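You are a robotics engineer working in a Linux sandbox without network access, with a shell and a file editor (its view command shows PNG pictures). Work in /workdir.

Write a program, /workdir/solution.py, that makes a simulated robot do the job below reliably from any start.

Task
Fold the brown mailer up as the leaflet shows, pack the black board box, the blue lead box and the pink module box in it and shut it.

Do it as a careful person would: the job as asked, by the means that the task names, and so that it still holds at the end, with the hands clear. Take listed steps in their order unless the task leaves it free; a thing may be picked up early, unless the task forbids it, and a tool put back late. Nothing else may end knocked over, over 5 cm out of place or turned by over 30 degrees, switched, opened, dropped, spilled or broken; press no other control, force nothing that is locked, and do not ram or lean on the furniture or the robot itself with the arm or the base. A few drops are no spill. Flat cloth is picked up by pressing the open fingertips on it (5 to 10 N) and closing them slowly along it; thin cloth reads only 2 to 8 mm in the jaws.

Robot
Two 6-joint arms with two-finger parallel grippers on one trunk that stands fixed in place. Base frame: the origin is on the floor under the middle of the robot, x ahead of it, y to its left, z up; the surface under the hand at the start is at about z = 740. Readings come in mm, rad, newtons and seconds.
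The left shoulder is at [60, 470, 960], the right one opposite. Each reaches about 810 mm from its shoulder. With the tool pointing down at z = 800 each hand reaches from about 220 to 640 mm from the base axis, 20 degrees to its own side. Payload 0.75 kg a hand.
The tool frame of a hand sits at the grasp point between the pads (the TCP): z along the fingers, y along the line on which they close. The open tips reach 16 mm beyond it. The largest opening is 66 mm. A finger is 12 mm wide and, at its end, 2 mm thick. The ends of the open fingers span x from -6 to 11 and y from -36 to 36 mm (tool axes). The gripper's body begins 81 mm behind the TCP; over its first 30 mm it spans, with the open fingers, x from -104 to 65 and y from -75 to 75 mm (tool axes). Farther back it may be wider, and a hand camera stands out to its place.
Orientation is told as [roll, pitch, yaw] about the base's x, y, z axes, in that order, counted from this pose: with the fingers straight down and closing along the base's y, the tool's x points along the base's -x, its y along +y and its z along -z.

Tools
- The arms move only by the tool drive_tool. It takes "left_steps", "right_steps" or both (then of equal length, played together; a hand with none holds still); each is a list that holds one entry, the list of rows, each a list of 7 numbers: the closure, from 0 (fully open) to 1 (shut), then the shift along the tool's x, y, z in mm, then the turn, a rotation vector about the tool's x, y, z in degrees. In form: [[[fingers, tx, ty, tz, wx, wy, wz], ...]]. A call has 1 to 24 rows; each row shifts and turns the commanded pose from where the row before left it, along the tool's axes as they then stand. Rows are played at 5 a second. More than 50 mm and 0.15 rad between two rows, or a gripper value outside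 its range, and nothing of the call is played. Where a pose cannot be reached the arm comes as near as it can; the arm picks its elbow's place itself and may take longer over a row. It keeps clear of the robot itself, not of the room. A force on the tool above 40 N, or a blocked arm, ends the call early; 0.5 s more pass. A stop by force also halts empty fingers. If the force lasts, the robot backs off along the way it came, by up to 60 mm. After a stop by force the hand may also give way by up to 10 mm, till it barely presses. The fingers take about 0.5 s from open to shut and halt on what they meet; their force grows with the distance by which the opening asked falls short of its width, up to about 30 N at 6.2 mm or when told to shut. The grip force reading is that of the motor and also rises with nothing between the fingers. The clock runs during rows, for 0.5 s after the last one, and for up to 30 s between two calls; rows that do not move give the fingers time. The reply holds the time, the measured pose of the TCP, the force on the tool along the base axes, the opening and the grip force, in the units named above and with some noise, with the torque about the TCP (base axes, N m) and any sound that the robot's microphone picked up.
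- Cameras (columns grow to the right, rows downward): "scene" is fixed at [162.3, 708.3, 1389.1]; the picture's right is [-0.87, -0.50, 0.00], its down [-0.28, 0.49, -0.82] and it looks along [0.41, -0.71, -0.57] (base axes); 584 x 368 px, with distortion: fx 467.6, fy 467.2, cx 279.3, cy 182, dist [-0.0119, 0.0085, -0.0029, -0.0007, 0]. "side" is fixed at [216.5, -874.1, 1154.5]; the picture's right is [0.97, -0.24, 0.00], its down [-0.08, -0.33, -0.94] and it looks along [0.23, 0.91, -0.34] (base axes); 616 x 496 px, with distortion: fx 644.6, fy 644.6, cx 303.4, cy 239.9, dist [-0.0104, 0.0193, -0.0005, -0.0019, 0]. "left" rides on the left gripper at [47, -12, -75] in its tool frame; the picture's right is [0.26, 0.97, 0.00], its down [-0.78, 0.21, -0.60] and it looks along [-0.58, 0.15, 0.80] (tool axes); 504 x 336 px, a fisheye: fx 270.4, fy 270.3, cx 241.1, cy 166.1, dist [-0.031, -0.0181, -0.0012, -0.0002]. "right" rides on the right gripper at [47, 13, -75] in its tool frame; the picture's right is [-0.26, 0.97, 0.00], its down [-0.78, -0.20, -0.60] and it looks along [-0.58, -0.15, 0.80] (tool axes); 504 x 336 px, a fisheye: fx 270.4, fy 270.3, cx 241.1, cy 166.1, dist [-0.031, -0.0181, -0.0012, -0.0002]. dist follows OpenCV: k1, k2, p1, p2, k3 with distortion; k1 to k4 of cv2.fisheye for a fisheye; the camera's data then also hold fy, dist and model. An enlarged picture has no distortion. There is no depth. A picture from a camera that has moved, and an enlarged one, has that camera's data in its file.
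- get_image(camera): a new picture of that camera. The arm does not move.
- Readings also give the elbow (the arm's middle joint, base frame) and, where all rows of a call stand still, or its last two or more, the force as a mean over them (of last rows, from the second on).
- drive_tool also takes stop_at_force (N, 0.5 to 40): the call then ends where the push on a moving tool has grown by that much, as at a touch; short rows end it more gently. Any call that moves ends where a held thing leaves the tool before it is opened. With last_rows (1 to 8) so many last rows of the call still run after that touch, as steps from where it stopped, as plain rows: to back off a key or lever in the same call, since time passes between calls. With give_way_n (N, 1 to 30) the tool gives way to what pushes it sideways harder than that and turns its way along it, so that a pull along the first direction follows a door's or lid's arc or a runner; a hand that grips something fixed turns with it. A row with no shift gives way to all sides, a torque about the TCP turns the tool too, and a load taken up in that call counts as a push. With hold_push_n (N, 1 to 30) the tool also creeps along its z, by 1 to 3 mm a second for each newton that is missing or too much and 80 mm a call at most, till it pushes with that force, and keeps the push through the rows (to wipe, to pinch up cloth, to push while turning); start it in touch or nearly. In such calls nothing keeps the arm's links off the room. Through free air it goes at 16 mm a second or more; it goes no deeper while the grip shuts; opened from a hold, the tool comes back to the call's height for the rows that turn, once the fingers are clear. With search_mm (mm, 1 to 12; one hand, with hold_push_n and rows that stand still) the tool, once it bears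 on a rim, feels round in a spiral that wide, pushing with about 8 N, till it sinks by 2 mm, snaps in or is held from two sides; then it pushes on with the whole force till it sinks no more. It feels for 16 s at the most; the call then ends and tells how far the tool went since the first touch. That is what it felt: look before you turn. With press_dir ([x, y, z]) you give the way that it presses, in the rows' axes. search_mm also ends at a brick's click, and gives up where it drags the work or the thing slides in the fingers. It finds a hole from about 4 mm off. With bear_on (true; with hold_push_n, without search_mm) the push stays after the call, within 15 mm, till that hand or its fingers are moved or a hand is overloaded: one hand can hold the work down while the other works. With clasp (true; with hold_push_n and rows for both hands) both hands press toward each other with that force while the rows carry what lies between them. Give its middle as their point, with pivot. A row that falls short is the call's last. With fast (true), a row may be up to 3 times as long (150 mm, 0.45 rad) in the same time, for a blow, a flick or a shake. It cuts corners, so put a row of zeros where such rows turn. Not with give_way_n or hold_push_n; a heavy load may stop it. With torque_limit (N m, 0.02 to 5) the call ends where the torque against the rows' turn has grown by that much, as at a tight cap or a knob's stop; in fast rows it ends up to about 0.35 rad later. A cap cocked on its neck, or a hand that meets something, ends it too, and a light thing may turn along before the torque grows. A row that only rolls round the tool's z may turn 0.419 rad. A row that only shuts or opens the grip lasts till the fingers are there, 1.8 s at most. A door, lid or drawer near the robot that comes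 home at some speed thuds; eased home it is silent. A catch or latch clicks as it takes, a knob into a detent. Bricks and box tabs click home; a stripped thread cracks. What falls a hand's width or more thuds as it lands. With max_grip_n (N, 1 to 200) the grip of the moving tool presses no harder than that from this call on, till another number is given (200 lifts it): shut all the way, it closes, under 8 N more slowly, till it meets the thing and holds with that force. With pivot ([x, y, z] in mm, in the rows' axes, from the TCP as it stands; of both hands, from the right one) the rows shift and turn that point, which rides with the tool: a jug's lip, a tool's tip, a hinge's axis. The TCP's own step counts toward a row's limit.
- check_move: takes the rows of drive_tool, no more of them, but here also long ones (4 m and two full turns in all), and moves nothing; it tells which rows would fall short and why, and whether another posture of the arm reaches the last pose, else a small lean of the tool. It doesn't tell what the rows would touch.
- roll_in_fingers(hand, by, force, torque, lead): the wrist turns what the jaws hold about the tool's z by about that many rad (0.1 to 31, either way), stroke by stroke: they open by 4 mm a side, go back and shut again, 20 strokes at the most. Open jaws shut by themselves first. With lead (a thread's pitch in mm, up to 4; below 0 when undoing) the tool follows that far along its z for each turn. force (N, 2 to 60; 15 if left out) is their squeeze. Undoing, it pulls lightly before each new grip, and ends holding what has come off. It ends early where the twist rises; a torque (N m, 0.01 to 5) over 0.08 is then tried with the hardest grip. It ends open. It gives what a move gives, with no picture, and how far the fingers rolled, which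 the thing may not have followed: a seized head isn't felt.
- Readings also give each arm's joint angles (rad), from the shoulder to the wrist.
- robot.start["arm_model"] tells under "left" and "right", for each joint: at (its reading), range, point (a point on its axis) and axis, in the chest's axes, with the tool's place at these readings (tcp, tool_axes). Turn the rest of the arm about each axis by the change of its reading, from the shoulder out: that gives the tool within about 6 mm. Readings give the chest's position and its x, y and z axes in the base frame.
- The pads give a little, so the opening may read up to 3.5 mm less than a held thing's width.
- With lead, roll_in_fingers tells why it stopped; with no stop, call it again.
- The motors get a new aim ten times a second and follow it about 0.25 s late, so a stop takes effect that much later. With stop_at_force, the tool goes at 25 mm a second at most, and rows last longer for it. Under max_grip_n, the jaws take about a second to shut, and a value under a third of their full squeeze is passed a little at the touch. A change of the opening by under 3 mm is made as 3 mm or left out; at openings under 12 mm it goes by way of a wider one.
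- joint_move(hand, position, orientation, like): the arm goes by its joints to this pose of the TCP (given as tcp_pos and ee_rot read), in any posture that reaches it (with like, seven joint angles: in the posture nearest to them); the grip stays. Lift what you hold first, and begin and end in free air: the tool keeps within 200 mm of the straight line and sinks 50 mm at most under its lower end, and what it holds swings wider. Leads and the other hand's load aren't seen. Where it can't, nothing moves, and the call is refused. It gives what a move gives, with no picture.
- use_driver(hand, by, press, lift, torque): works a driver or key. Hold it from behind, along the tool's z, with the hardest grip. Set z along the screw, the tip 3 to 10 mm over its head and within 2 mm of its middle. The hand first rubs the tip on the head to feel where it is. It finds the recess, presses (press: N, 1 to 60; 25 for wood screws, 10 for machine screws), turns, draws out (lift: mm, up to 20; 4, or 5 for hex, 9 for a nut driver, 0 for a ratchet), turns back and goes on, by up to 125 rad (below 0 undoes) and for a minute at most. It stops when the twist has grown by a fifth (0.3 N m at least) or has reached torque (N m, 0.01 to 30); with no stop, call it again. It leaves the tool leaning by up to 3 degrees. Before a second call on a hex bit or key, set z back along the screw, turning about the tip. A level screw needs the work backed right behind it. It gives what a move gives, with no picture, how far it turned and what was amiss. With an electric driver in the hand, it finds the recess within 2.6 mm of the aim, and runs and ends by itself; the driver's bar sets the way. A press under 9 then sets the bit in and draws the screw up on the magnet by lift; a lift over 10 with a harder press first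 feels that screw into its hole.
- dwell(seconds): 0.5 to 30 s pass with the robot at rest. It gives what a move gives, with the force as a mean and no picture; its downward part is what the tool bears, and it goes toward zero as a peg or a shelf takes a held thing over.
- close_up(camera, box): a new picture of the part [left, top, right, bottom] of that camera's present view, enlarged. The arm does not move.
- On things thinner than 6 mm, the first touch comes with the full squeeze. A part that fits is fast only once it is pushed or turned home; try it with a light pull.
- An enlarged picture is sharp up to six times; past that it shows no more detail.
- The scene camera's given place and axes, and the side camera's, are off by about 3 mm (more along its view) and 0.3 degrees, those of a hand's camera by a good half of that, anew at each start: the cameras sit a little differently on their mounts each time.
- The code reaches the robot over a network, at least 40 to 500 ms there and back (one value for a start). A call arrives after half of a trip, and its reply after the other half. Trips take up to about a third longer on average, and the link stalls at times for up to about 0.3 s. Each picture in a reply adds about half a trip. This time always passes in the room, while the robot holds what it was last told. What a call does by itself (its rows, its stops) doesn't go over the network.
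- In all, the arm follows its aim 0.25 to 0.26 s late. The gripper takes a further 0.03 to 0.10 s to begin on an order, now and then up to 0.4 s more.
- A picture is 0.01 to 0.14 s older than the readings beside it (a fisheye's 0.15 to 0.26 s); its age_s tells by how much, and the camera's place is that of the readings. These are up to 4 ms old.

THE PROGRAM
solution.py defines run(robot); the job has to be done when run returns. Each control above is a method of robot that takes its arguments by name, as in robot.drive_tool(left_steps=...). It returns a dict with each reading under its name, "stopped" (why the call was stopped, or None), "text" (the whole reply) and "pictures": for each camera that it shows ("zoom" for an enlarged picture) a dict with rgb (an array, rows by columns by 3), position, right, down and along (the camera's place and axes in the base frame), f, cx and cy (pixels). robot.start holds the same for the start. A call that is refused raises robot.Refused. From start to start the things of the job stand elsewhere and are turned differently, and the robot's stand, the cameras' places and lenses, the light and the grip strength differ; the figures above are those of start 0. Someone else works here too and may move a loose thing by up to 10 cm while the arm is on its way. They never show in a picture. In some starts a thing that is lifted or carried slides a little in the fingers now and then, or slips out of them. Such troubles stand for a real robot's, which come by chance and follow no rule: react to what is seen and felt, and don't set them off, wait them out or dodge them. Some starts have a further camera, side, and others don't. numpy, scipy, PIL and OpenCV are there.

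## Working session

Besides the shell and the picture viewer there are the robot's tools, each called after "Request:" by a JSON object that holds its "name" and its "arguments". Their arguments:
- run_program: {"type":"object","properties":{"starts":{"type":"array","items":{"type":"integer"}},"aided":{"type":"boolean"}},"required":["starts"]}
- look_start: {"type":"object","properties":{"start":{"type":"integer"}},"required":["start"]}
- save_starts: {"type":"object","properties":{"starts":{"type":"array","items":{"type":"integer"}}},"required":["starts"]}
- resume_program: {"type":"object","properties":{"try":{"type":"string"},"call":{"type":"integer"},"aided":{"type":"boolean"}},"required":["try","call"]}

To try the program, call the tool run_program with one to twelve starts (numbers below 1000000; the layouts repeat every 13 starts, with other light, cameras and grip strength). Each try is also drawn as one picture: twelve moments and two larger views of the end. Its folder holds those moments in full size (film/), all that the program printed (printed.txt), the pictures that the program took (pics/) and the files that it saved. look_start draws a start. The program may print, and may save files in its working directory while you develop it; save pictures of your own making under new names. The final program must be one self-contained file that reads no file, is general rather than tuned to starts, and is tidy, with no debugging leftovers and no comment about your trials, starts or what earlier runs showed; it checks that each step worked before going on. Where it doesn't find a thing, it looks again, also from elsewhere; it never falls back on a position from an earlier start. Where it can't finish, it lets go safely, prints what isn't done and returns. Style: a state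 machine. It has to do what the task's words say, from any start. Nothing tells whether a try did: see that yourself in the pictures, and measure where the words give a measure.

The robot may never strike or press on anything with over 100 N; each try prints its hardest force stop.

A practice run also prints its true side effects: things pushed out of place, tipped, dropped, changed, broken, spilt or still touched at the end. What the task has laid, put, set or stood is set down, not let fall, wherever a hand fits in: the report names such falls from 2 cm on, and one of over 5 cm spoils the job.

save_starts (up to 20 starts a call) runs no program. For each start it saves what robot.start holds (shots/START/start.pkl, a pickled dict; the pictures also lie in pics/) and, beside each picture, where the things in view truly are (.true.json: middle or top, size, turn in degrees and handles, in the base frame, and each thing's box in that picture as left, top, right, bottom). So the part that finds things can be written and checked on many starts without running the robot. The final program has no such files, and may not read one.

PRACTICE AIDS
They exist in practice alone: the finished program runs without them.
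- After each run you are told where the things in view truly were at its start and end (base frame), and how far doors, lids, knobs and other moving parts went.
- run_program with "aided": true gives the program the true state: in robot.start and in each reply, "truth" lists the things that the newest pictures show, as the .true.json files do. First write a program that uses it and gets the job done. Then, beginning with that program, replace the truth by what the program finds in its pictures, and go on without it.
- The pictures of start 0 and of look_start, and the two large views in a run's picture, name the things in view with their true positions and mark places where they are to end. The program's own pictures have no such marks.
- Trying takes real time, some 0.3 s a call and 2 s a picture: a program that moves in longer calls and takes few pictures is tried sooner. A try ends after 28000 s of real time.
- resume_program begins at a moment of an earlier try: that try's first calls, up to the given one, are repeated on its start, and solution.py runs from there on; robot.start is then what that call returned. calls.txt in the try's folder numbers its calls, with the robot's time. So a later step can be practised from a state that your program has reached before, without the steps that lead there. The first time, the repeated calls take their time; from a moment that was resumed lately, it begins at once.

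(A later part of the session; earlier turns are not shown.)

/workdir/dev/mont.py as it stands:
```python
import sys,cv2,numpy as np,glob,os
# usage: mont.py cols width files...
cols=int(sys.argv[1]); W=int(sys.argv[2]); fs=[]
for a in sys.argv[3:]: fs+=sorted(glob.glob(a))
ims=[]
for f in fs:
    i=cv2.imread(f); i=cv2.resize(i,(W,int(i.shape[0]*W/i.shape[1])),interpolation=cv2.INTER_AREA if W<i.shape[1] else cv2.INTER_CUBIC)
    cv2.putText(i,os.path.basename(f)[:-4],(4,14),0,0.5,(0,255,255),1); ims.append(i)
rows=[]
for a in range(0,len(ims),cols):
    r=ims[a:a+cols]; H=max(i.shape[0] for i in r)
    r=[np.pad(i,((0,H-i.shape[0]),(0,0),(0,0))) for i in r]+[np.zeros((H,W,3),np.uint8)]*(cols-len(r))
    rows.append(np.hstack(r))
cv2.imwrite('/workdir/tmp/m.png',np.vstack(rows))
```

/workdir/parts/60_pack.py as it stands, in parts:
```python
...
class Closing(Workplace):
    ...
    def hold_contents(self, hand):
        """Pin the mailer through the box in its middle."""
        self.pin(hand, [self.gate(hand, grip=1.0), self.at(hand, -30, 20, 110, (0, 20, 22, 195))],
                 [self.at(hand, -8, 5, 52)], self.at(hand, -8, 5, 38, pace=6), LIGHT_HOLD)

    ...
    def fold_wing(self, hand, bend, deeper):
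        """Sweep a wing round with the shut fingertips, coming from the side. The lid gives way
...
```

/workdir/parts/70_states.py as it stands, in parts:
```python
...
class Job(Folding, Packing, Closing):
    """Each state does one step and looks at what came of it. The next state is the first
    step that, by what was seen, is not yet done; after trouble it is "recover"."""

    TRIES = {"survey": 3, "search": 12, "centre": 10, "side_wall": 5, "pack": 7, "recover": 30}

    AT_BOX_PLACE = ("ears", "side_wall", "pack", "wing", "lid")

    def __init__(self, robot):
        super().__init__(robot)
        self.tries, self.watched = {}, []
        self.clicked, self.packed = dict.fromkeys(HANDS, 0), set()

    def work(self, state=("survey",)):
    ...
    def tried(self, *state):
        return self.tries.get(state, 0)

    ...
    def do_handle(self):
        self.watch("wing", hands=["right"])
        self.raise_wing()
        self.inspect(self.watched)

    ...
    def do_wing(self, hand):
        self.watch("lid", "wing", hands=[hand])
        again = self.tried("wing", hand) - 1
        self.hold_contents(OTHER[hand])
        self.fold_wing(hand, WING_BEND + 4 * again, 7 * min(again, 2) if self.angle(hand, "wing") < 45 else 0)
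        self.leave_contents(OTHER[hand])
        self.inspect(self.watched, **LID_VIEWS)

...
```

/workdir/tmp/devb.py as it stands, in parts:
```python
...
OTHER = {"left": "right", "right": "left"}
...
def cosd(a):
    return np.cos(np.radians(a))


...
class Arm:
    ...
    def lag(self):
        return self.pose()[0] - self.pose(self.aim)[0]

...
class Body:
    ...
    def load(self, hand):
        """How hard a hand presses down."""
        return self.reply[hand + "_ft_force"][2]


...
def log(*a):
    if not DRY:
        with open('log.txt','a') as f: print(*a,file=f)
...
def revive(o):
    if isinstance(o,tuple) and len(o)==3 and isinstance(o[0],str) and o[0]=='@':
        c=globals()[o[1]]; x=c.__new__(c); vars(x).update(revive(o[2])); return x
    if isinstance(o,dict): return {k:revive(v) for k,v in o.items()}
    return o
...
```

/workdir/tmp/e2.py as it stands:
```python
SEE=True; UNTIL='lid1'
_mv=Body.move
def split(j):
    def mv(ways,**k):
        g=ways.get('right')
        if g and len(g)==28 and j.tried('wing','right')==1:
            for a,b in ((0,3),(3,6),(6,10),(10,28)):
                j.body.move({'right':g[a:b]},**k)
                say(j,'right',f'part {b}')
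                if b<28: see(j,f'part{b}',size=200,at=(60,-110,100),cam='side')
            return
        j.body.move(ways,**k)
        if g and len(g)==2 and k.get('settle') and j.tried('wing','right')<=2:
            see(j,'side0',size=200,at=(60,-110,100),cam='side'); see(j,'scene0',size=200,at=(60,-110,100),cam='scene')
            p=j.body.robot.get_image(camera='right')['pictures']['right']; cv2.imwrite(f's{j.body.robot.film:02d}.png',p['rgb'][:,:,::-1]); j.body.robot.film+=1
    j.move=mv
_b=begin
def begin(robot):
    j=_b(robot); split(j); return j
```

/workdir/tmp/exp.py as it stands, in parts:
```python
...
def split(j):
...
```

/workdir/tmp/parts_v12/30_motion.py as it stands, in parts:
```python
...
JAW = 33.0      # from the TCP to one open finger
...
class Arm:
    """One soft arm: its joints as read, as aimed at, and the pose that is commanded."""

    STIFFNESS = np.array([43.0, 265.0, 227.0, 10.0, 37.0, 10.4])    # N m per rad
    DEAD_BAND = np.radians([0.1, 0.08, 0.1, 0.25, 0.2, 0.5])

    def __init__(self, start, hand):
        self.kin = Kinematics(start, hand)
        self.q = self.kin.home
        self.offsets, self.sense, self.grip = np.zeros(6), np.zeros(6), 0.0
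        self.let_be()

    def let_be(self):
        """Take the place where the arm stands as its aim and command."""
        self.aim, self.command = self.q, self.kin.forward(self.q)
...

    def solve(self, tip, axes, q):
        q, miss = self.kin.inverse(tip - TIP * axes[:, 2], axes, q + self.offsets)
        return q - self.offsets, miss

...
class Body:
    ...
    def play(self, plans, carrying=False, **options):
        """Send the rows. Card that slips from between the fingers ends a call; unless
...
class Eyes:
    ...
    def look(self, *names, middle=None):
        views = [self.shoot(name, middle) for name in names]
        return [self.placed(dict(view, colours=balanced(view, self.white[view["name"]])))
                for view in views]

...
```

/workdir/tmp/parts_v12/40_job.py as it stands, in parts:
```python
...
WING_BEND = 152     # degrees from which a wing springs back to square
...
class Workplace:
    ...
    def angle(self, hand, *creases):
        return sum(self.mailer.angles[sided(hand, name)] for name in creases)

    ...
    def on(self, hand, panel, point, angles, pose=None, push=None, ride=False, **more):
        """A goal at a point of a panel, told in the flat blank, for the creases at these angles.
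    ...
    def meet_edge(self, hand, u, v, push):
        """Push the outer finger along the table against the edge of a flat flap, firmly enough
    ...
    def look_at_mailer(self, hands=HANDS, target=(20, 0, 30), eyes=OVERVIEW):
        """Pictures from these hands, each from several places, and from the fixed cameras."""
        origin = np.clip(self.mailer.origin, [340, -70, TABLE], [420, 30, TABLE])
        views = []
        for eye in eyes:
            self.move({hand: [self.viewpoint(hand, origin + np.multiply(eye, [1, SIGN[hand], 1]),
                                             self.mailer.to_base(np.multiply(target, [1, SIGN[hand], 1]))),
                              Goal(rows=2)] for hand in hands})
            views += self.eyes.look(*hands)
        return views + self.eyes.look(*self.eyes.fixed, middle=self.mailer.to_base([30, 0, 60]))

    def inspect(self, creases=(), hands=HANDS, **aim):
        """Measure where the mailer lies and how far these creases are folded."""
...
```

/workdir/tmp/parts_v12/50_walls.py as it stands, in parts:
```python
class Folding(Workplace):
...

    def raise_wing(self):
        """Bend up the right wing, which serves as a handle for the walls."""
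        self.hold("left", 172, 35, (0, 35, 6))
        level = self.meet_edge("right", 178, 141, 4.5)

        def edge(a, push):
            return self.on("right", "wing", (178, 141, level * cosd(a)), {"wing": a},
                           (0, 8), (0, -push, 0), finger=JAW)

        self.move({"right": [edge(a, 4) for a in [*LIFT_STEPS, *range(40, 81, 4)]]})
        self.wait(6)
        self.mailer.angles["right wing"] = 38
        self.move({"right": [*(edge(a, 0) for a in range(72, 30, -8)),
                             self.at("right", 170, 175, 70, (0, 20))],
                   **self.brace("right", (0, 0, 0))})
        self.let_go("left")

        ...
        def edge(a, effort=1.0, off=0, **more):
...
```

```bash
cd /workdir; cat > tmp/lagchk.py <<'E'
import sys,pickle,glob,json; sys.path.insert(0,'/workdir/tmp')
from devb import *
for r in ('127_start910004','105_start130','105_start134'):
  for f in sorted(glob.glob(f'/workdir/runs/{r}/mark_*.pk'),key=lambda f:pickle.load(open(f,'rb'))[0]):
    n,st=pickle.load(open(f,'rb')); j=revive(st['job'])
    if not any(k in f for k in ('handle1','back_wall1','ears','pack','wing','lid')): continue
    a=j.body.arms['right']; l=j.body.arms['left']
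    print(r[:3],f.split('mark_')[1][:-3],'R lag',a.lag(),np.degrees(a.aim-a.q),'L',l.lag())
E
python3 tmp/lagchk.py; python3 - <<'E'
import json,glob,numpy as np
np.set_printoptions(precision=1,suppress=True)
for r in ('126_start910004','127_start910004'):
    out=[]
    fs=sorted(glob.glob(f'/workdir/runs/{r}/pics/*_right.json'),key=lambda f:int(f.split('/')[-1].split('_')[0]))
    for f in fs:
        n=int(f.split('/')[-1].split('_')[0]); p=np.array(json.load(open(f))['position'])
        g=f.replace(f'{n:03d}_right',f'{n-1:03d}_left')
        try: l=np.array(json.load(open(g))['position'])
        except: continue
        if abs(l[1]-p[1]-320)<50 and abs(p[2]-1020)<25 and abs(p[0]-l[0])<25: out.append(f'{n}:{p-l}')
    print(r,*out)
E
```

```text
127 handle1 R lag [ 2.3 -1.6  1.5] [ 0.   0.2  0.2  1.6 -0.3 -0.9] L [-1.5  0.4  0.8]
127 back_wall1 R lag [-0.4 -4.5 -4.6] [-0.3  0.3 -1.1  1.8  0.8 -1.2] L [-1.6  0.9  2.1]
127 ears_right1 R lag [-2.9 -3.4 -4.3] [-0.3  0.4 -1.2  0.6  0.8  0.2] L [-0.6 -0.2  2.7]
127 ears_left1 R lag [-0.6 -3.3 -5.4] [-0.2  0.1 -1.1  0.9  1.1 -0.3] L [-2.9 -1.4  3.9]
127 pack_black1 R lag [-5.4 -4.3 -6. ] [-0.5  0.6 -1.6  0.9  0.8 -0.3] L [-1.9 -1.9  4.6]
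127 pack_blue1 R lag [-5.4 -4.4 -6.6] [-0.5  0.6 -1.9  0.5  1.2  0.3] L [-2.9 -3.7  3.7]
127 pack_pink1 R lag [-3.8 -4.3 -5.9] [-0.3  0.4 -1.5  0.6  1.   0. ] L [-1.  -0.8  1.4]
127 pack_pink2 R lag [-2.7 -1.6 -1.2] [-0.4  0.3 -0.6  0.5 -0.1 -0.4] L [-0.5  0.5 -0.8]
127 wing_right1 R lag [-0.1 -1.5 -1.2] [-0.2  0.  -0.   1.3 -0.1 -0.9] L [-0.2 -1.9  2.6]
127 wing_left1 R lag [-1.  -0.2 -1.8] [-0.2 -0.1  0.   0.6 -0.2 -0.2] L [ 0.2 -0.6  1.4]
127 lid1 R lag [-1.4 -0.4 -0.4] [-0.4  0.2 -0.1  1.   0.1 -0.9] L [-1.6 -0.5  1.2]
105 handle1 R lag [-0.3 -2.4 -2.4] [-0.4  0.2 -0.7  1.6  0.6 -1.1] L [-0.8  0.4  2. ]
105 back_wall1 R lag [ 0.2 -2.7 -1.7] [-0.2  0.3 -0.5  1.5  0.3 -0.8] L [0.9 1.8 1.3]
105 ears_right1 R lag [-1.3 -1.9 -0.5] [-0.1  0.4 -0.6  0.5  0.3  0.1] L [-0.1 -1.1  2.8]
105 ears_left1 R lag [ 0.3 -1.7 -0.2] [-0.1  0.2 -0.1  1.1  0.  -0.8] L [ 0.7 -1.1  4.1]
105 pack_black1 R lag [ 0.3 -0.3 -0.5] [-0.2 -0.  -0.   0.9  0.1 -0. ] L [ 1.  -3.6  7. ]
105 pack_blue1 R lag [-0.7 -1.4 -2. ] [-0.1  0.1 -0.4  0.4  0.3  0.5] L [ 0.5 -1.3  4.2]
105 pack_pink1 R lag [ 0.4 -0.6 -0.7] [-0.1  0.  -0.1  0.6  0.3  0.3] L [ 0.6 -1.3  3.7]
105 wing_right1 R lag [-0.3 -2.1 -1.6] [ 0.1  0.2 -0.7 -0.   0.5  1.2] L [-0.1 -1.3  2.8]
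105 wing_left1 R lag [-0.2 -2.2 -2. ] [ 0.   0.3 -0.6  0.3  0.5  1. ] L [ 1.4 -1.1  2.9]
105 lid1 R lag [ 0.1 -2.1 -1.9] [-0.   0.3 -0.6  0.5  0.6  0.3] L [ 1.8 -0.1  4.4]
105 handle1 R lag [-0.1 -2.4  0.6] [ 0.   0.5 -0.4  0.6  0.1 -0.1] L [-0.6 -0.4  4. ]
105 back_wall1 R lag [ 1.7 -1.8 -0.4] [ 0.2  0.1 -0.2  0.6  0.2 -0.2] L [-1.5  2.   1.7]
105 ears_right1 R lag [-2.3 -0.3  2.1] [-0.4  0.5  0.1  1.1 -0.5 -1.1] L [ 1.7 -0.3  7.2]
105 ears_right2 R lag [-2.1  1.1 -1. ] [-0.7 -0.1  0.   1.2  0.  -1.3] L [ 1.3 -0.6  4.4]
105 ears_left1 R lag [-0.7  1.1  0.3] [-0.6 -0.   0.2  1.5  0.  -1.3] L [ 1.  -0.7  5.8]
105 pack_black1 R lag [-0.5  0.6 -0.9] [-0.4 -0.2  0.3  1.1 -0.2 -0.6] L [ 1.4 -1.6  2. ]
105 pack_blue1 R lag [-0.8  0.4 -2.7] [-0.5 -0.2 -0.2  1.1  0.5 -0.6] L [ 2.2 -0.2  2.2]
105 pack_pink1 R lag [-0.4  0.4 -1.1] [-0.4 -0.1  0.   1.2  0.2 -1. ] L [ 2.  -0.4  2. ]
105 wing_right1 R lag [ 0.5  1.2 -2.8] [-0.4 -0.5  0.1  1.   0.4 -0.6] L [ 2.9 -0.9  2.5]
105 wing_left1 R lag [ 0.2  3.  -1.2] [-0.5 -0.6  0.7  1.  -0.2 -0.6] L [ 1.9 -0.4  0.8]
105 lid1 R lag [-1.6  1.4 -1.6] [-0.7 -0.1  0.   1.1  0.3 -0.9] L [2.1 1.7 2.7]
126_start910004 14:[   0.4 -306.5    0.3] 170:[  -0.5 -301.2   -9.8] 200:[  -6.3 -304.3   -1.2] 233:[  -7.1 -302.6   -2.8] 271:[  -7.3 -304.5   -4.5] 307:[  -6.1 -302.5   -4.7] 379:[  -6.1 -306.6   -5. ] 410:[ -10.  -301.5   -8.5] 441:[  -7.6 -301.7   -5.3] 482:[  -8.2 -300.8   -5.4] 513:[  -8.1 -301.3   -6.2] 558:[  -4.9 -300.8   -6.8] 604:[  -5.8 -300.9   -6.2] 690:[  -8.  -300.5   -7.3] 777:[  -6.9 -301.    -4. ] 828:[  -7.8 -299.    -8.4] 874:[  -8.2 -303.    -7.5] 937:[ -10.  -301.2   -7.7]
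127_start910004 14:[   0.5 -305.9   -0.2] 175:[  -0.8 -298.8   -5.8] 208:[  -3.9 -302.2   -2.6] 236:[  -3.7 -300.     0.2] 270:[  -8.5 -300.8   -2.7] 307:[  -4.4 -305.    -4.3] 344:[  -6.2 -301.8   -4.5] 379:[  -5.  -303.7   -5.9] 445:[  -5.9 -304.    -8.9] 476:[  -7.9 -299.7   -8.3] 507:[  -5.2 -299.2  -10.2] 545:[  -7.  -301.3   -9.2] 576:[  -8.8 -300.9   -7.8] 620:[  -5.4 -298.8  -10.6] 666:[  -7.3 -300.1   -8.7] 752:[  -8.8 -302.4  -11.6] 841:[ -10.1 -300.   -10.6] 893:[  -9.6 -298.4  -11.1] 940:[  -9.6 -301.1   -7.6] 993:[  -8.8 -300.2   -4.5] 1075:[  -6.5 -297.1   -4.4] 1213:[  -5.7 -297.9   -2.5]
```

```bash
cd /workdir; cat > tmp/lagchk.py <<'E'
import sys,pickle,glob,json,collections; sys.path.insert(0,'/workdir/tmp')
from devb import *
D=collections.defaultdict(list); rows=[]
for d in sorted(glob.glob('/workdir/runs/*/')):
    r=int(d.split('/')[-2].split('_')[0])
    if r<60 or not os.path.exists(d+'mark_survey1.pk'): continue
    for k in ('handle1','back_wall1','ears_right1','side_wall_right1','pack_black1','pack_pink1','wing_right1','wing_left1','lid1'):
        try:
            n,st=pickle.load(open(d+f'mark_{k}.pk','rb')); j=revive(st['job']); a=j.body.arms
            D[k].append(np.r_[a['right'].lag(),a['left'].lag()])
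        except Exception as e: pass
for k,v in D.items():
    v=np.array(v); print(f'{k:17s}',len(v),'mean',v.mean(0),'sd',v.std(0),'min',v.min(0),'max',v.max(0))
E
python3 tmp/lagchk.py
```

```text
handle1           35 mean [ 0.6 -1.8 -1.4 -0.7  1.2  1.7] sd [1.3 1.1 1.5 1.1 1.  1.1] min [-2.7 -4.6 -5.7 -3.3 -1.1 -0.1] max [2.8 1.  1.7 1.4 3.1 4.3]
back_wall1        35 mean [ 0.3 -1.9 -1.9 -0.7  1.6  1.8] sd [1.3 1.5 1.5 1.3 0.9 0.9] min [-2.6 -5.3 -4.8 -3.9 -0.3  0.3] max [2.9 1.9 0.8 2.7 4.1 3.6]
ears_right1       34 mean [-0.3 -0.6 -1.3 -0.8 -0.   3.1] sd [1.6 1.8 1.4 1.7 1.2 2.2] min [-3.2 -4.6 -4.3 -4.8 -2.6 -2.4] max [3.  4.  2.1 3.8 2.6 7.2]
side_wall_right1  33 mean [ 0.2 -0.4 -1.6 -0.5 -0.3  4.1] sd [1.5 1.7 2.  1.5 1.4 2.2] min [-2.8 -4.5 -6.5 -3.9 -3.3 -0.2] max [3.1 4.2 2.  2.2 2.9 8.8]
pack_black1       28 mean [ 0.4 -0.  -1.9 -0.8 -0.4  2.6] sd [1.8 1.8 1.5 1.7 1.6 2.2] min [-5.4 -4.3 -6.  -4.1 -3.6 -2.3] max [3.8 3.2 0.4 1.5 2.7 7. ]
pack_pink1        27 mean [ 0.7 -0.1 -1.9 -1.  -0.4  1.6] sd [1.5 2.  1.5 1.9 1.3 2.3] min [-3.8 -4.3 -5.9 -4.6 -2.6 -3.4] max [4.  3.8 0.6 2.4 2.8 5. ]
wing_right1       26 mean [ 0.7  0.1 -2.  -0.8 -0.3  2.1] sd [1.4 2.  1.4 1.8 1.5 2.1] min [-1.6 -3.6 -4.6 -4.1 -3.7 -2.5] max [4.5 3.7 0.8 3.4 3.  6.4]
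wing_left1        26 mean [ 0.3  0.2 -1.7 -0.7  0.3  1.9] sd [1.4 1.9 1.4 1.8 1.6 2.1] min [-2.7 -3.6 -4.5 -4.7 -2.5 -1.7] max [3.7 3.1 0.6 3.1 3.5 5.6]
lid1              26 mean [-0.2  0.3 -1.8 -1.   0.5  2.1] sd [1.8 1.5 1.9 1.7 1.4 2.4] min [-5.  -2.1 -5.4 -4.8 -1.4 -1.8] max [3.6 2.5 2.  2.4 3.5 7.2]
```

```bash
cd /workdir; python3 - <<'E'
def rep(f,a,b):
    s=open(f).read(); assert s.count(a)==1,(f,a,s.count(a)); open(f,'w').write(s.replace(a,b))
rep('parts/30_motion.py','''    DEAD_BAND = np.radians([0.1, 0.08, 0.1, 0.25, 0.2, 0.5])
''','''    DEAD_BAND = np.radians([0.1, 0.08, 0.1, 0.25, 0.2, 0.5])
    PLAY = np.array([3.0, 3.0, 4.0])    # mm by which friction may keep the hand off its aim
''')
rep('parts/30_motion.py','''    def solve(self, tip, axes, q):
''','''    def make_up_drift(self):
        """In free air: shift the command against any lag that is more than play."""
        (tcp, axes), lag = self.command, self.lag()
        self.command = (tcp + np.clip(lag - np.clip(lag, -self.PLAY, self.PLAY), -4, 4), axes)

    def solve(self, tip, axes, q):
''')
rep('parts/40_job.py','''            views += self.eyes.look(*hands)
        return views + self.eyes.look(*self.eyes.fixed, middle''','''            views += self.eyes.look(*hands)
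        for hand in hands:
            self.arms[hand].make_up_drift()
        return views + self.eyes.look(*self.eyes.fixed, middle''')
rep('parts/50_walls.py','''    def raise_wing(self):''','''    def raise_wing(self, push):''')
rep('parts/50_walls.py','''self.meet_edge("right", 178, 141, 4.5)''','''self.meet_edge("right", 178, 141, push)''')
rep('parts/50_walls.py','''        def edge(a, push):
            return self.on("right", "wing", (178, 141, level * cosd(a)), {"wing": a},
                           (0, 8), (0, -push, 0), finger=JAW)
''','''        def edge(a, force):
            return self.on("right", "wing", (178, 141, level * cosd(a)), {"wing": a},
                           (0, 8), (0, -force, 0), finger=JAW)
''')
rep('parts/70_states.py','''        self.raise_wing()
''','''        self.raise_wing(4.5 + (self.tried("handle") - 1) % 3)
''')
rep('parts/70_states.py','''    TRIES = {"survey": 3, "search": 12, "centre": 10, "side_wall": 5, "pack": 7, "recover": 30}
''','''    TRIES = {"survey": 3, "search": 12, "centre": 10, "handle": 7, "side_wall": 5, "pack": 7,
             "wing": 5, "recover": 30}
''')
rep('parts/70_states.py','''        again = self.tried("wing", hand) - 1
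        self.hold_contents(OTHER[hand])
        self.fold_wing(hand, WING_BEND + 4 * again, 7 * min(again, 2) if self.angle(hand, "wing") < 45 else 0)
''','''        again, flat = self.tried("wing", hand) - 1, self.angle(hand, "wing") < 45
        self.hold_contents(OTHER[hand])
        self.fold_wing(hand, WING_BEND + 4 * min(again, 3), 7 * min(again, 2) if flat else 0)
''')
E
echo "" | python3 dev/mk.py; python3 dev/dry.py -b -l 8 2>&1 | grep "FAIL\|dry ok\|lim\|DONE\|Error" | grep -v jump | head
cat >> tmp/e2.py <<'E'
_md=Arm.make_up_drift; JOB=[]
def md(self):
    j=JOB[0]; log('   drift',self.lag())
    if j.tried('wing','right')>=2: _md(self)
Arm.make_up_drift=md
_fw=Job.fold_wing
def fw(self,hand,bend,deeper):
    if hand=='left': deeper=14
    log('fold',hand,bend,deeper); _fw(self,hand,bend,deeper)
Job.fold_wing=fw
_b2=begin
def begin(robot):
    j=_b2(robot); JOB.append(j); return j
E
python3 dev/mk.py 126_start910004 wing_right1 < tmp/e2.py
```

```text
ALL DONE
dry ok
126_start910004 call 876
```

Request:
{"name": "resume_program", "arguments": {"try": "126_start910004", "call": 876, "aided": true}}

```text
start 910004: the program ran to its end; ended at 2236 s after 182 calls; force stops 0; side effects: none; picture: runs/129_start910004/film.png
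truly, at the start (base frame, mm): brown mailer middle [398.0, -119.0, 741.0], turned -111.0 degrees; black board box middle [574.0, -363.0, 749.0], turned -156.0 degrees; brown mailer inside top [401.0, -120.0, 743.0], turned -111.0 degrees; blue lead box middle [557.0, 314.0, 750.0], turned -136.0 degrees; pink module box middle [446.0, -351.0, 757.0], turned 108.0 degrees; brown mailer right lid wing middle [517.0, -285.0, 741.0], turned to 0.0 degrees (shut 90.0, open 0.0); brown mailer right back ear middle [432.0, -265.0, 741.0], turned to 0.0 degrees (shut 90.0, open 0.0); brown mailer right wall top middle [339.0, -273.0, 741.0], turned to 0.0 degrees (shut 90.0, open 0.0); brown mailer right outer wall middle [351.0, -243.0, 741.0], turned to -0.0 degrees (shut 90.0, open 0.0); brown mailer right inner wall middle [328.0, -303.0, 741.0], turned to 0.0 degrees (shut 90.0, open 0.0); brown mailer left front ear middle [363.0, 28.0, 741.0], turned to -0.0 degrees (shut 90.0, open 0.0); brown mailer lid middle [556.0, -179.0, 741.0], turned to -0.0 degrees (shut 90.0, open 0.0); brown mailer back wall middle [478.0, -149.0, 741.0], turned to -0.0 degrees (shut 90.0, open 0.0); brown mailer left outer wall middle [445.0, 5.0, 741.0], turned to -0.0 degrees (shut 90.0, open 0.0); brown mailer tuck flap middle [631.0, -207.0, 741.0], turned to -0.0 degrees (shut 90.0, open 0.0); brown mailer left wall top middle [456.0, 35.0, 741.0], turned to 0.0 degrees (shut 90.0, open 0.0)
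truly, at the end (base frame, mm): brown mailer middle [404.0, -24.0, 741.0], turned -90.0 degrees; black board box middle [407.0, -79.0, 752.0], turned 3.0 degrees; brown mailer inside top [408.0, -24.0, 743.0], turned -90.0 degrees; blue lead box middle [410.0, 30.0, 753.0], turned 177.0 degrees; pink module box middle [407.0, -24.0, 760.0], turned -179.0 degrees; brown mailer tuck flap middle [446.0, -24.0, 934.0], turned to 0.1 degrees (shut 90.0, open 0.0); brown mailer left lid wing middle [433.0, 66.0, 853.0], turned to 94.7 degrees (shut 90.0, open 0.0); brown mailer right lid wing middle [435.0, -118.0, 853.0], turned to 85.8 degrees (shut 90.0, open 0.0); brown mailer right wall top middle [405.0, -125.0, 799.0], turned to 93.3 degrees (shut 90.0, open 0.0); brown mailer left wall top middle [403.0, 76.0, 799.0], turned to 92.5 degrees (shut 90.0, open 0.0); brown mailer lid middle [455.0, -24.0, 854.0], turned to 7.1 degrees (shut 90.0, open 0.0); brown mailer right front ear middle [373.0, -125.0, 769.0], turned to 89.5 degrees (shut 90.0, open 0.0); brown mailer left front ear middle [371.0, 75.0, 769.0], turned to 89.5 degrees (shut 90.0, open 0.0); brown mailer right outer wall middle [405.0, -128.0, 771.0], turned to 89.5 degrees (shut 90.0, open 0.0); brown mailer right inner wall middle [405.0, -121.0, 771.0], turned to 86.0 degrees (shut 90.0, open 0.0); brown mailer left outer wall middle [403.0, 79.0, 771.0], turned to 89.5 degrees (shut 90.0, open 0.0)
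truly, parts that move: brown mailer right lid wing turns from 90 (shut) to 0 (open) degrees: 0 at the start, -36 to 144.2 on the way, 85.8 at the end; brown mailer right back ear turns from 90 (shut) to 0 (open) degrees: 0 at the start, -74.3 to 146 on the way, 89.5 at the end; brown mailer right wall top turns from 90 (shut) to 0 (open) degrees: 0 at the start, -0.3 to 98.9 on the way, 93.3 at the end; brown mailer right outer wall turns from 90 (shut) to 0 (open) degrees: -0 at the start, -0 to 90.5 on the way, 89.5 at the end; brown mailer right inner wall turns from 90 (shut) to 0 (open) degrees: 0 at the start, -0.1 to 107.1 on the way, 86 at the end; brown mailer left front ear turns from 90 (shut) to 0 (open) degrees: -0 at the start, -68.1 to 155.6 on the way, 89.5 at the end; brown mailer lid turns from 90 (shut) to 0 (open) degrees: -0 at the start, -11.1 to 18.1 on the way, 7.1 at the end; brown mailer back wall turns from 90 (shut) to 0 (open) degrees: -0 at the start, -0.1 to 160.9 on the way, 89.1 at the end
wing_right2 wing_left2 wing_left3 .. lid1
```

```bash
cd /workdir; R=runs/129_start910004; grep -v "GLANCE\|glance\|items" $R/log.txt | sed -e 's/ [LR][IORBF]E*=[0-9]*//g' | cut -c1-170; python3 dev/mont.py 4 400 $R/s0[0-7].png
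```

```text
MARK wing_right1 876 t=0
fold right 152 0
  T 0 side0 (399.0, -25.0, 741.0, 0.0, 0) back=89 front=90 RW=-4
  T 1 scene0 (399.0, -25.0, 741.0, 0.0, 0) back=89 front=90 RW=-4
     wing from -5 r [  85.  -128.1  104.7] lag [ 0.2  0.2 -1.4] F [ 0.1 -1.2  0.6] gap 0.0
  T 3 wing0 (399.0, -25.0, 741.0, 0.0, 0) back=89 front=90 RW=-4
     part 3 r [  50.9 -135.5  100.7] lag [-4.9 -4.3 -6. ] F [ 4.6  0.2 -2.7] gap 0.0
  T 4 part3 (399.0, -25.0, 741.0, 0.0, 0) back=90 front=90 RW=13
     part 6 r [  31.8 -131.7   98.3] lag [-9.4 -1.7 -6.6] F [ 3.6  0.1 -2.1] gap 0.0
  T 5 part6 (399.0, -25.0, 741.0, 0.0, 0) back=90 front=90 RW=5
     part 10 r [  17.8 -123.    99. ] lag [-8.3 -0.9 -4.1] F [ 3.   0.6 -3.1] gap 0.0
  T 6 part10 (399.0, -25.0, 741.0, 0.0, 0) back=90 front=90 RW=5
     part 28 r [ 39.5 -66.9 109. ] lag [ 4.7 -7.7  2.2] F [-1.8 -2.7  2.6] gap 0.0
     swept r [ 39.5 -66.9 109. ] lag [ 4.7 -7.7  2.2] F [-1.8 -2.7  2.6] gap 0.0
  T 7 wing (399.0, -25.0, 741.0, 0.0, 0) back=90 front=90
   drift [-2.3 -3.3  2.5]
   drift [-5.  -7.  -3.5]
LOOK 919 403 -26 -0.0 err 3.3 -0.5 -0.0 lid=0(-0) RW=-3(-2) |
MARK wing_right2 919 t=1931
fold right 156 7
  T 8 side0 (400.0, -26.0, 741.0, 0.0, 0) back=90 front=90
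  T 9 scene0 (400.0, -26.0, 741.0, 0.0, 0) back=90 front=90
     wing from -3 r [  77.  -122.8  103.4] lag [-5.4 -0.4 -6.6] F [ 1.2 -0.3 -0.1] gap 0.0
  T 11 wing0 (400.0, -26.0, 741.0, 0.0, 0) back=90 front=90
     swept r [ 39.1 -66.4 106.9] lag [ 2.6 -8.7 -3.1] F [-3.3 -3.4  2.2] gap 0.0
  T 12 wing (400.0, -26.0, 741.0, 0.0, 0) back=89 front=90 lid=-3 RW=144
   drift [-1.5 -1.3  3.5]
   drift [-3.3 -7.1 -5.5]
LOOK 954 405 -27 -0.0 err 3.7 -0.3 -0.0 lid=-3(-2) RW=87(86) |
MARK wing_left1 954 t=2005
fold left 152 14
     wing from 0 l [ 86.2 116.7 114.8] lag [2.6 0.2 2.6] F [ 2.7 -0.9 -2.2] gap 0.0
  T 13 wing0 (401.0, -27.0, 741.0, 0.0, 0) back=89 front=90
     swept l [ 60.   75.  119.4] lag [23.1 15.9  4.9] F [-0.1  8.5  4.2] gap 0.0
  T 14 wing (401.0, -28.0, 741.0, 0.0, 0) back=91 front=90 LW=38 lid=18
   drift [-1.6 -2.1  2.4]
   drift [-3.6 -3.6 -4.3]
LOOK 989 404 -27 0.7 err 3.2 -0.7 -0.3 lid=13(11) LW=18(20) |
MARK wing_left2 989 t=2081
fold left 156 14
     wing from 18 l [ 60.5 123.2 115.9] lag [1.6 0.6 0.5] F [ 4.  -1.2 -1.9] gap 0.0
  T 15 wing0 (401.0, -26.0, 741.0, 1.0, 0) back=91 front=90 LW=20 lid=11
     swept l [ 27.4  55.8 108.2] lag [ 2.1 -1.9  0.4] F [-3.2  1.6  1.7] gap 0.0
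  T 16 wing (401.0, -26.0, 741.0, 0.0, 0) back=89 front=90 LW=148 lid=5
   drift [-1.2 -1.5  0.8]
   drift [-3.4 -3.  -2.3]
LOOK 1024 406 -26 0.4 err 3.6 -0.9 -0.6 lid=7(8) LW=72(74) |
MARK wing_left3 1024 t=2158
fold left 160 14
     wing from 72 l [ 30.8 119.5 109.9] lag [ 0.6 -0.1 -0.8] F [ 3.  -1.5 -2.9] gap 0.0
  T 17 wing0 (402.0, -25.0, 741.0, 1.0, 0) back=89 front=90 LW=74 lid=8
     swept l [ 33.7  55.  111.5] lag [ 1.2 -1.4  0.5] F [-3.8  2.3  1.9] gap 0.0
  T 18 wing (403.0, -25.0, 741.0, 0.0, 0) back=89 front=90 LW=158 lid=5
   drift [-0.7 -1.2  1.6]
   drift [-2.7 -3.3 -1.6]
LOOK 1058 407 -25 0.5 err 2.9 -0.9 0.5 lid=6(7) LW=96(95) |
MARK lid1 1058 t=2235
real 225.12281131744385
```

View /workdir/tmp/m.png

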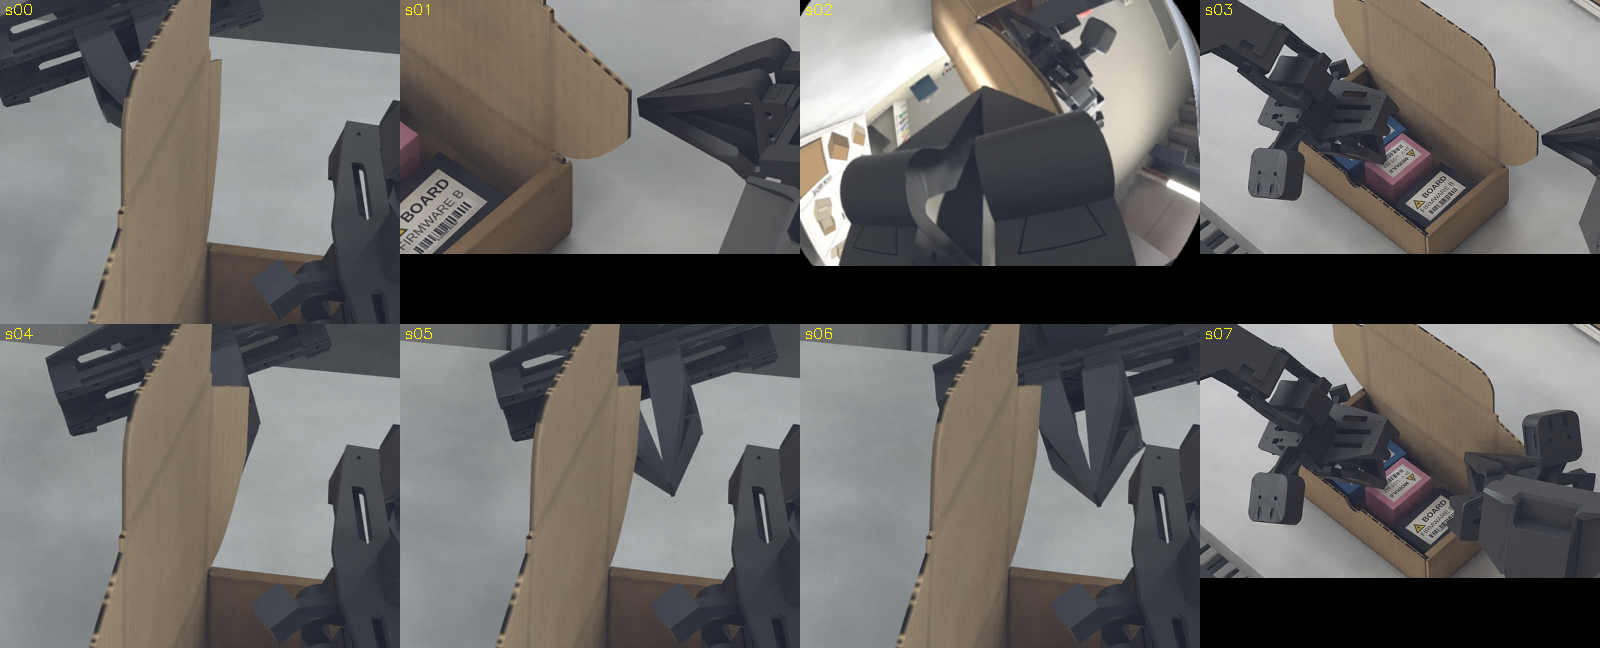

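```bash
cd /workdir; python3 - <<'E'
def rep(f,a,b):
    s=open(f).read(); assert s.count(a)==1,(f,a,s.count(a)); open(f,'w').write(s.replace(a,b))
rep('parts/70_states.py','''7 * min(again, 2) if flat else 0)''','''(0, 7, 3, 10)[again % 4] if flat else 0)''')
E
echo "" | python3 dev/mk.py; python3 dev/dry.py -b -l 8 2>&1 | grep "FAIL\|dry ok\|lim\|DONE\|Error" | grep -v jump | head; python3 dev/build.py; cp solution.py tmp/final_v13.py; rm -rf tmp/parts_v13; cp -r parts tmp/parts_v13; diff tmp/final_v12.py solution.py; python3 -c "import solution"
```

```text
ALL DONE
dry ok
756a757
>     PLAY = np.array([3.0, 3.0, 4.0])    # mm by which friction may keep the hand off its aim
781a783,787
>     def make_up_drift(self):
>         """In free air: shift the command against any lag that is more than play."""
>         (tcp, axes), lag = self.command, self.lag()
>         self.command = (tcp + np.clip(lag - np.clip(lag, -self.PLAY, self.PLAY), -4, 4), axes)
> 
1166a1173,1174
>         for hand in hands:
>             self.arms[hand].make_up_drift()
1330c1338
<     def raise_wing(self):
---
>     def raise_wing(self, push):
1333c1341
<         level = self.meet_edge("right", 178, 141, 4.5)
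---
>         level = self.meet_edge("right", 178, 141, push)
1335c1343
<         def edge(a, push):
---
>         def edge(a, force):
1337c1345
<                            (0, 8), (0, -push, 0), finger=JAW)
---
>                            (0, 8), (0, -force, 0), finger=JAW)
1803c1811
<     def fold_wing(self, hand, bend):
---
>     def fold_wing(self, hand, bend, deeper):
1805c1813
<         at first, and the fingers follow it."""
---
>         at first, and the fingers follow it. deeper puts them that much farther behind its edge."""
1809c1817,1818
<             point = (LID_U + 47, WING_V + reach, np.interp(a, [0, 70, 110], [-7, -3, -3]) - off)
---
>             point = (LID_U + 47 + deeper / 2, WING_V + reach - np.interp(a, [60, 120], [deeper, 0]),
>                      np.interp(a, [0, 70, 110], [-7, -3, -3]) - off)
1888c1897,1898
<     TRIES = {"survey": 3, "search": 12, "centre": 10, "side_wall": 5, "pack": 7, "recover": 30}
---
>     TRIES = {"survey": 3, "search": 12, "centre": 10, "handle": 7, "side_wall": 5, "pack": 7,
>              "wing": 5, "recover": 30}
2023c2033
<         self.raise_wing()
---
>         self.raise_wing(4.5 + (self.tried("handle") - 1) % 3)
2085a2096
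>         again, flat = self.tried("wing", hand) - 1, self.angle(hand, "wing") < 45
2087c2098
<         self.fold_wing(hand, WING_BEND + 4 * (self.tried("wing", hand) - 1))
---
>         self.fold_wing(hand, WING_BEND + 4 * min(again, 3), (0, 7, 3, 10)[again % 4] if flat else 0)
```

Request:
{"name": "run_program", "arguments": {"starts": [167,168,169,170,171,172,173,174,175,176,177,178]}}

```text
start 167: the program ran to its end; ended at 2066 s after 985 calls; force stops 0; side effects: none; picture: runs/130_start167/film.png
truly, at the start (base frame, mm): brown mailer middle [350.0, -109.0, 741.0], turned -96.0 degrees; black board box middle [487.0, -368.0, 749.0], turned 12.0 degrees; brown mailer inside top [354.0, -110.0, 743.0], turned -96.0 degrees; blue lead box middle [419.0, 238.0, 750.0], turned -33.0 degrees; pink module box middle [591.0, -288.0, 757.0], turned 110.0 degrees; brown mailer left wall top middle [366.0, 55.0, 741.0], turned to 0.0 degrees (shut 90.0, open 0.0); brown mailer right back ear middle [421.0, -242.0, 741.0], turned to 0.0 degrees (shut 90.0, open 0.0); brown mailer left inner wall middle [369.0, 86.0, 741.0], turned to 0.0 degrees (shut 90.0, open 0.0); brown mailer left outer wall middle [363.0, 23.0, 741.0], turned to -0.0 degrees (shut 90.0, open 0.0); brown mailer right inner wall middle [331.0, -305.0, 741.0], turned to 0.0 degrees (shut 90.0, open 0.0); brown mailer right lid wing middle [508.0, -239.0, 741.0], turned to 0.0 degrees (shut 90.0, open 0.0); brown mailer right wall top middle [334.0, -273.0, 741.0], turned to 0.0 degrees (shut 90.0, open 0.0); brown mailer left front ear middle [278.0, 23.0, 741.0], turned to -0.0 degrees (shut 90.0, open 0.0); brown mailer right outer wall middle [337.0, -241.0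, 741.0], turned to -0.0 degrees (shut 90.0, open 0.0); brown mailer left back ear middle [446.0, 7.0, 741.0], turned to 0.0 degrees (shut 90.0, open 0.0); brown mailer front wall middle [265.0, -101.0, 741.0], turned to 0.0 degrees (shut 90.0, open 0.0)
truly, at the end (base frame, mm): brown mailer middle [413.0, -25.0, 741.0], turned -88.0 degrees; black board box middle [422.0, -76.0, 752.0], turned 4.0 degrees; brown mailer inside top [417.0, -24.0, 743.0], turned -88.0 degrees; blue lead box middle [413.0, 31.0, 753.0], turned 179.0 degrees; brown mailer left wall top middle [409.0, 76.0, 799.0], turned to 93.0 degrees (shut 90.0, open 0.0); brown mailer right wall top middle [416.0, -125.0, 799.0], turned to 92.3 degrees (shut 90.0, open 0.0); brown mailer left front ear middle [377.0, 74.0, 769.0], turned to 89.6 degrees (shut 90.0, open 0.0); brown mailer right front ear middle [385.0, -126.0, 769.0], turned to 89.5 degrees (shut 90.0, open 0.0); brown mailer left lid wing middle [410.0, 67.0, 776.0], turned to 91.4 degrees (shut 90.0, open 0.0); brown mailer left outer wall middle [409.0, 79.0, 771.0], turned to 89.5 degrees (shut 90.0, open 0.0); brown mailer left inner wall middle [409.0, 72.0, 771.0], turned to 86.3 degrees (shut 90.0, open 0.0); brown mailer right lid wing middle [417.0, -116.0, 776.0], turned to 90.6 degrees (shut 90.0, open 0.0); brown mailer right outer wall middle [416.0, -128.0, 771.0], turned to 89.5 degrees (shut 90.0, open 0.0); brown mailer right inner wall middle [416.0, -121.0, 771.0], turned to 86.9 degrees (shut 90.0, open 0.0); brown mailer lid middle [413.0, -25.0, 797.0], turned to 91.5 degrees (shut 90.0, open 0.0); brown mailer front wall middle [356.0, -27.0, 770.0], turned to 89.4 degrees (shut 90.0, open 0.0)
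truly, parts that move: brown mailer left wall top turns from 90 (shut) to 0 (open) degrees: 0 at the start, -0.7 to 97.9 on the way, 93 at the end; brown mailer right back ear turns from 90 (shut) to 0 (open) degrees: 0 at the start, -73.6 to 148.7 on the way, 89.5 at the end; brown mailer left inner wall turns from 90 (shut) to 0 (open) degrees: 0 at the start, -0.4 to 104.3 on the way, 86.3 at the end; brown mailer left outer wall turns from 90 (shut) to 0 (open) degrees: -0 at the start, -1.5 to 90.4 on the way, 89.5 at the end; brown mailer right inner wall turns from 90 (shut) to 0 (open) degrees: 0 at the start, 0 to 110.1 on the way, 86.9 at the end; brown mailer right lid wing turns from 90 (shut) to 0 (open) degrees: 0 at the start, -36.1 to 152 on the way, 90.6 at the end; brown mailer right wall top turns from 90 (shut) to 0 (open) degrees: 0 at the start, -0.2 to 98.1 on the way, 92.3 at the end; brown mailer left front ear turns from 90 (shut) to 0 (open) degrees: -0 at the start, -76.8 to 157.8 on the way, 89.6 at the end
The mailer is folded, packed and shut.

start 168: the program ran to its end; ended at 1781 s after 896 calls; force stops 0; side effects: none; picture: runs/130_start168/film.png
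truly, at the start (base frame, mm): brown mailer middle [429.0, -142.0, 741.0], turned -4.0 degrees; black board box middle [290.0, -478.0, 749.0], turned -31.0 degrees; brown mailer inside top [429.0, -138.0, 743.0], turned -4.0 degrees; blue lead box middle [526.0, 289.0, 750.0], turned 37.0 degrees; pink module box middle [279.0, -291.0, 757.0], turned 112.0 degrees; brown mailer left lid wing middle [327.0, 35.0, 741.0], turned to 0.0 degrees (shut 90.0, open 0.0); brown mailer left back ear middle [310.0, -50.0, 741.0], turned to 0.0 degrees (shut 90.0, open 0.0); brown mailer lid middle [440.0, 27.0, 741.0], turned to -0.0 degrees (shut 90.0, open 0.0); brown mailer left outer wall middle [297.0, -134.0, 741.0], turned to -0.0 degrees (shut 90.0, open 0.0); brown mailer left wall top middle [265.0, -132.0, 741.0], turned to 0.0 degrees (shut 90.0, open 0.0); brown mailer left inner wall middle [233.0, -130.0, 741.0], turned to 0.0 degrees (shut 90.0, open 0.0); brown mailer back wall middle [434.0, -57.0, 741.0], turned to -0.0 degrees (shut 90.0, open 0.0); brown mailer front wall middle [424.0, -227.0, 741.0], turned to 0.0 degrees (shut 90.0, open 0.0); brown mailer tuck flap middle [445.0, 107.0, 741.0], turned to -0.0 degrees (shut 90.0, open 0.0); brown mailer left front ear middle [299.0, -218.0, 741.0], turned to -0.0 degrees (shut 90.0, open 0.0); brown mailer right front ear middle [548.0, -234.0, 741.0], turned to -0.0 degrees (shut 90.0, open 0.0)
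truly, at the end (base frame, mm): brown mailer middle [425.0, -22.0, 741.0], turned -87.0 degrees; black board box middle [433.0, -76.0, 752.0], turned -173.0 degrees; brown mailer inside top [429.0, -22.0, 743.0], turned -87.0 degrees; blue lead box middle [430.0, 33.0, 753.0], turned 1.0 degrees; pink module box middle [426.0, -20.0, 760.0], turned 3.0 degrees; brown mailer left wall top middle [420.0, 78.0, 799.0], turned to 94.1 degrees (shut 90.0, open 0.0); brown mailer right wall top middle [430.0, -122.0, 799.0], turned to 92.4 degrees (shut 90.0, open 0.0); brown mailer left front ear middle [388.0, 76.0, 769.0], turned to 89.8 degrees (shut 90.0, open 0.0); brown mailer right front ear middle [398.0, -124.0, 769.0], turned to 89.5 degrees (shut 90.0, open 0.0); brown mailer left lid wing middle [421.0, 69.0, 776.0], turned to 92.0 degrees (shut 90.0, open 0.0); brown mailer right lid wing middle [430.0, -113.0, 776.0], turned to 93.1 degrees (shut 90.0, open 0.0); brown mailer left outer wall middle [420.0, 81.0, 771.0], turned to 89.6 degrees (shut 90.0, open 0.0); brown mailer left inner wall middle [420.0, 74.0, 771.0], turned to 85.2 degrees (shut 90.0, open 0.0); brown mailer right outer wall middle [430.0, -126.0, 771.0], turned to 89.5 degrees (shut 90.0, open 0.0); brown mailer right inner wall middle [430.0, -119.0, 771.0], turned to 86.9 degrees (shut 90.0, open 0.0); brown mailer lid middle [426.0, -22.0, 797.0], turned to 91.5 degrees (shut 90.0, open 0.0)
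truly, parts that move: brown mailer left lid wing turns from 90 (shut) to 0 (open) degrees: 0 at the start, 0 to 154 on the way, 92 at the end; brown mailer left back ear turns from 90 (shut) to 0 (open) degrees: 0 at the start, -72.9 to 149.5 on the way, 89.5 at the end; brown mailer lid turns from 90 (shut) to 0 (open) degrees: -0 at the start, -9.4 to 91.5 on the way, 91.5 at the end; brown mailer left outer wall turns from 90 (shut) to 0 (open) degrees: -0 at the start, -1.1 to 90.6 on the way, 89.6 at the end; brown mailer left wall top turns from 90 (shut) to 0 (open) degrees: 0 at the start, -0.6 to 99.2 on the way, 94.1 at the end; brown mailer left inner wall turns from 90 (shut) to 0 (open) degrees: 0 at the start, 0 to 104.4 on the way, 85.2 at the end; brown mailer back wall turns from 90 (shut) to 0 (open) degrees: -0 at the start, -0.1 to 160.5 on the way, 91.3 at the end; brown mailer front wall turns from 90 (shut) to 0 (open) degrees: 0 at the start, 0 to 160.5 on the way, 89.4 at the end
The mailer is folded, packed and shut.

start 169: the program ran to its end; ended at 1891 s after 942 calls; force stops 0; side effects: none; picture: runs/130_start169/film.png
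truly, at the start (base frame, mm): brown mailer middle [376.0, -58.0, 741.0], turned -78.0 degrees; black board box middle [497.0, -342.0, 749.0], turned -174.0 degrees; brown mailer inside top [380.0, -57.0, 743.0], turned -78.0 degrees; blue lead box middle [441.0, 276.0, 750.0], turned 47.0 degrees; pink module box middle [647.0, -234.0, 757.0], turned -85.0 degrees; brown mailer left outer wall middle [349.0, 71.0, 741.0], turned to -0.0 degrees (shut 90.0, open 0.0); brown mailer left wall top middle [342.0, 103.0, 741.0], turned to 0.0 degrees (shut 90.0, open 0.0); brown mailer left inner wall middle [335.0, 134.0, 741.0], turned to 0.0 degrees (shut 90.0, open 0.0); brown mailer left front ear middle [268.0, 46.0, 741.0], turned to -0.0 degrees (shut 90.0, open 0.0); brown mailer left back ear middle [432.0, 81.0, 741.0], turned to 0.0 degrees (shut 90.0, open 0.0); brown mailer front wall middle [293.0, -76.0, 741.0], turned to 0.0 degrees (shut 90.0, open 0.0); brown mailer back wall middle [460.0, -40.0, 741.0], turned to -0.0 degrees (shut 90.0, open 0.0); brown mailer left lid wing middle [519.0, 88.0, 741.0], turned to 0.0 degrees (shut 90.0, open 0.0); brown mailer lid middle [542.0, -23.0, 741.0], turned to -0.0 degrees (shut 90.0, open 0.0); brown mailer right front ear middle [320.0, -198.0, 741.0], turned to -0.0 degrees (shut 90.0, open 0.0); brown mailer right outer wall middle [404.0, -188.0, 741.0], turned to -0.0 degrees (shut 90.0, open 0.0)
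truly, at the end (base frame, mm): brown mailer middle [411.0, -22.0, 741.0], turned -88.0 degrees; black board box middle [417.0, -72.0, 752.0], turned -175.0 degrees; brown mailer inside top [415.0, -22.0, 743.0], turned -88.0 degrees; blue lead box middle [417.0, 35.0, 753.0], turned -179.0 degrees; pink module box middle [415.0, -17.0, 760.0], turned -179.0 degrees; brown mailer left wall top middle [408.0, 78.0, 799.0], turned to 94.0 degrees (shut 90.0, open 0.0); brown mailer right wall top middle [414.0, -123.0, 799.0], turned to 92.4 degrees (shut 90.0, open 0.0); brown mailer left front ear middle [376.0, 77.0, 769.0], turned to 89.7 degrees (shut 90.0, open 0.0); brown mailer right front ear middle [382.0, -123.0, 769.0], turned to 89.5 degrees (shut 90.0, open 0.0); brown mailer left lid wing middle [409.0, 68.0, 776.0], turned to 94.7 degrees (shut 90.0, open 0.0); brown mailer left outer wall middle [408.0, 81.0, 771.0], turned to 89.6 degrees (shut 90.0, open 0.0); brown mailer left inner wall middle [408.0, 74.0, 771.0], turned to 85.3 degrees (shut 90.0, open 0.0); brown mailer right lid wing middle [415.0, -114.0, 776.0], turned to 90.2 degrees (shut 90.0, open 0.0); brown mailer right outer wall middle [414.0, -126.0, 771.0], turned to 89.5 degrees (shut 90.0, open 0.0); brown mailer right inner wall middle [414.0, -119.0, 771.0], turned to 86.9 degrees (shut 90.0, open 0.0); brown mailer lid middle [412.0, -22.0, 797.0], turned to 91.5 degrees (shut 90.0, open 0.0)
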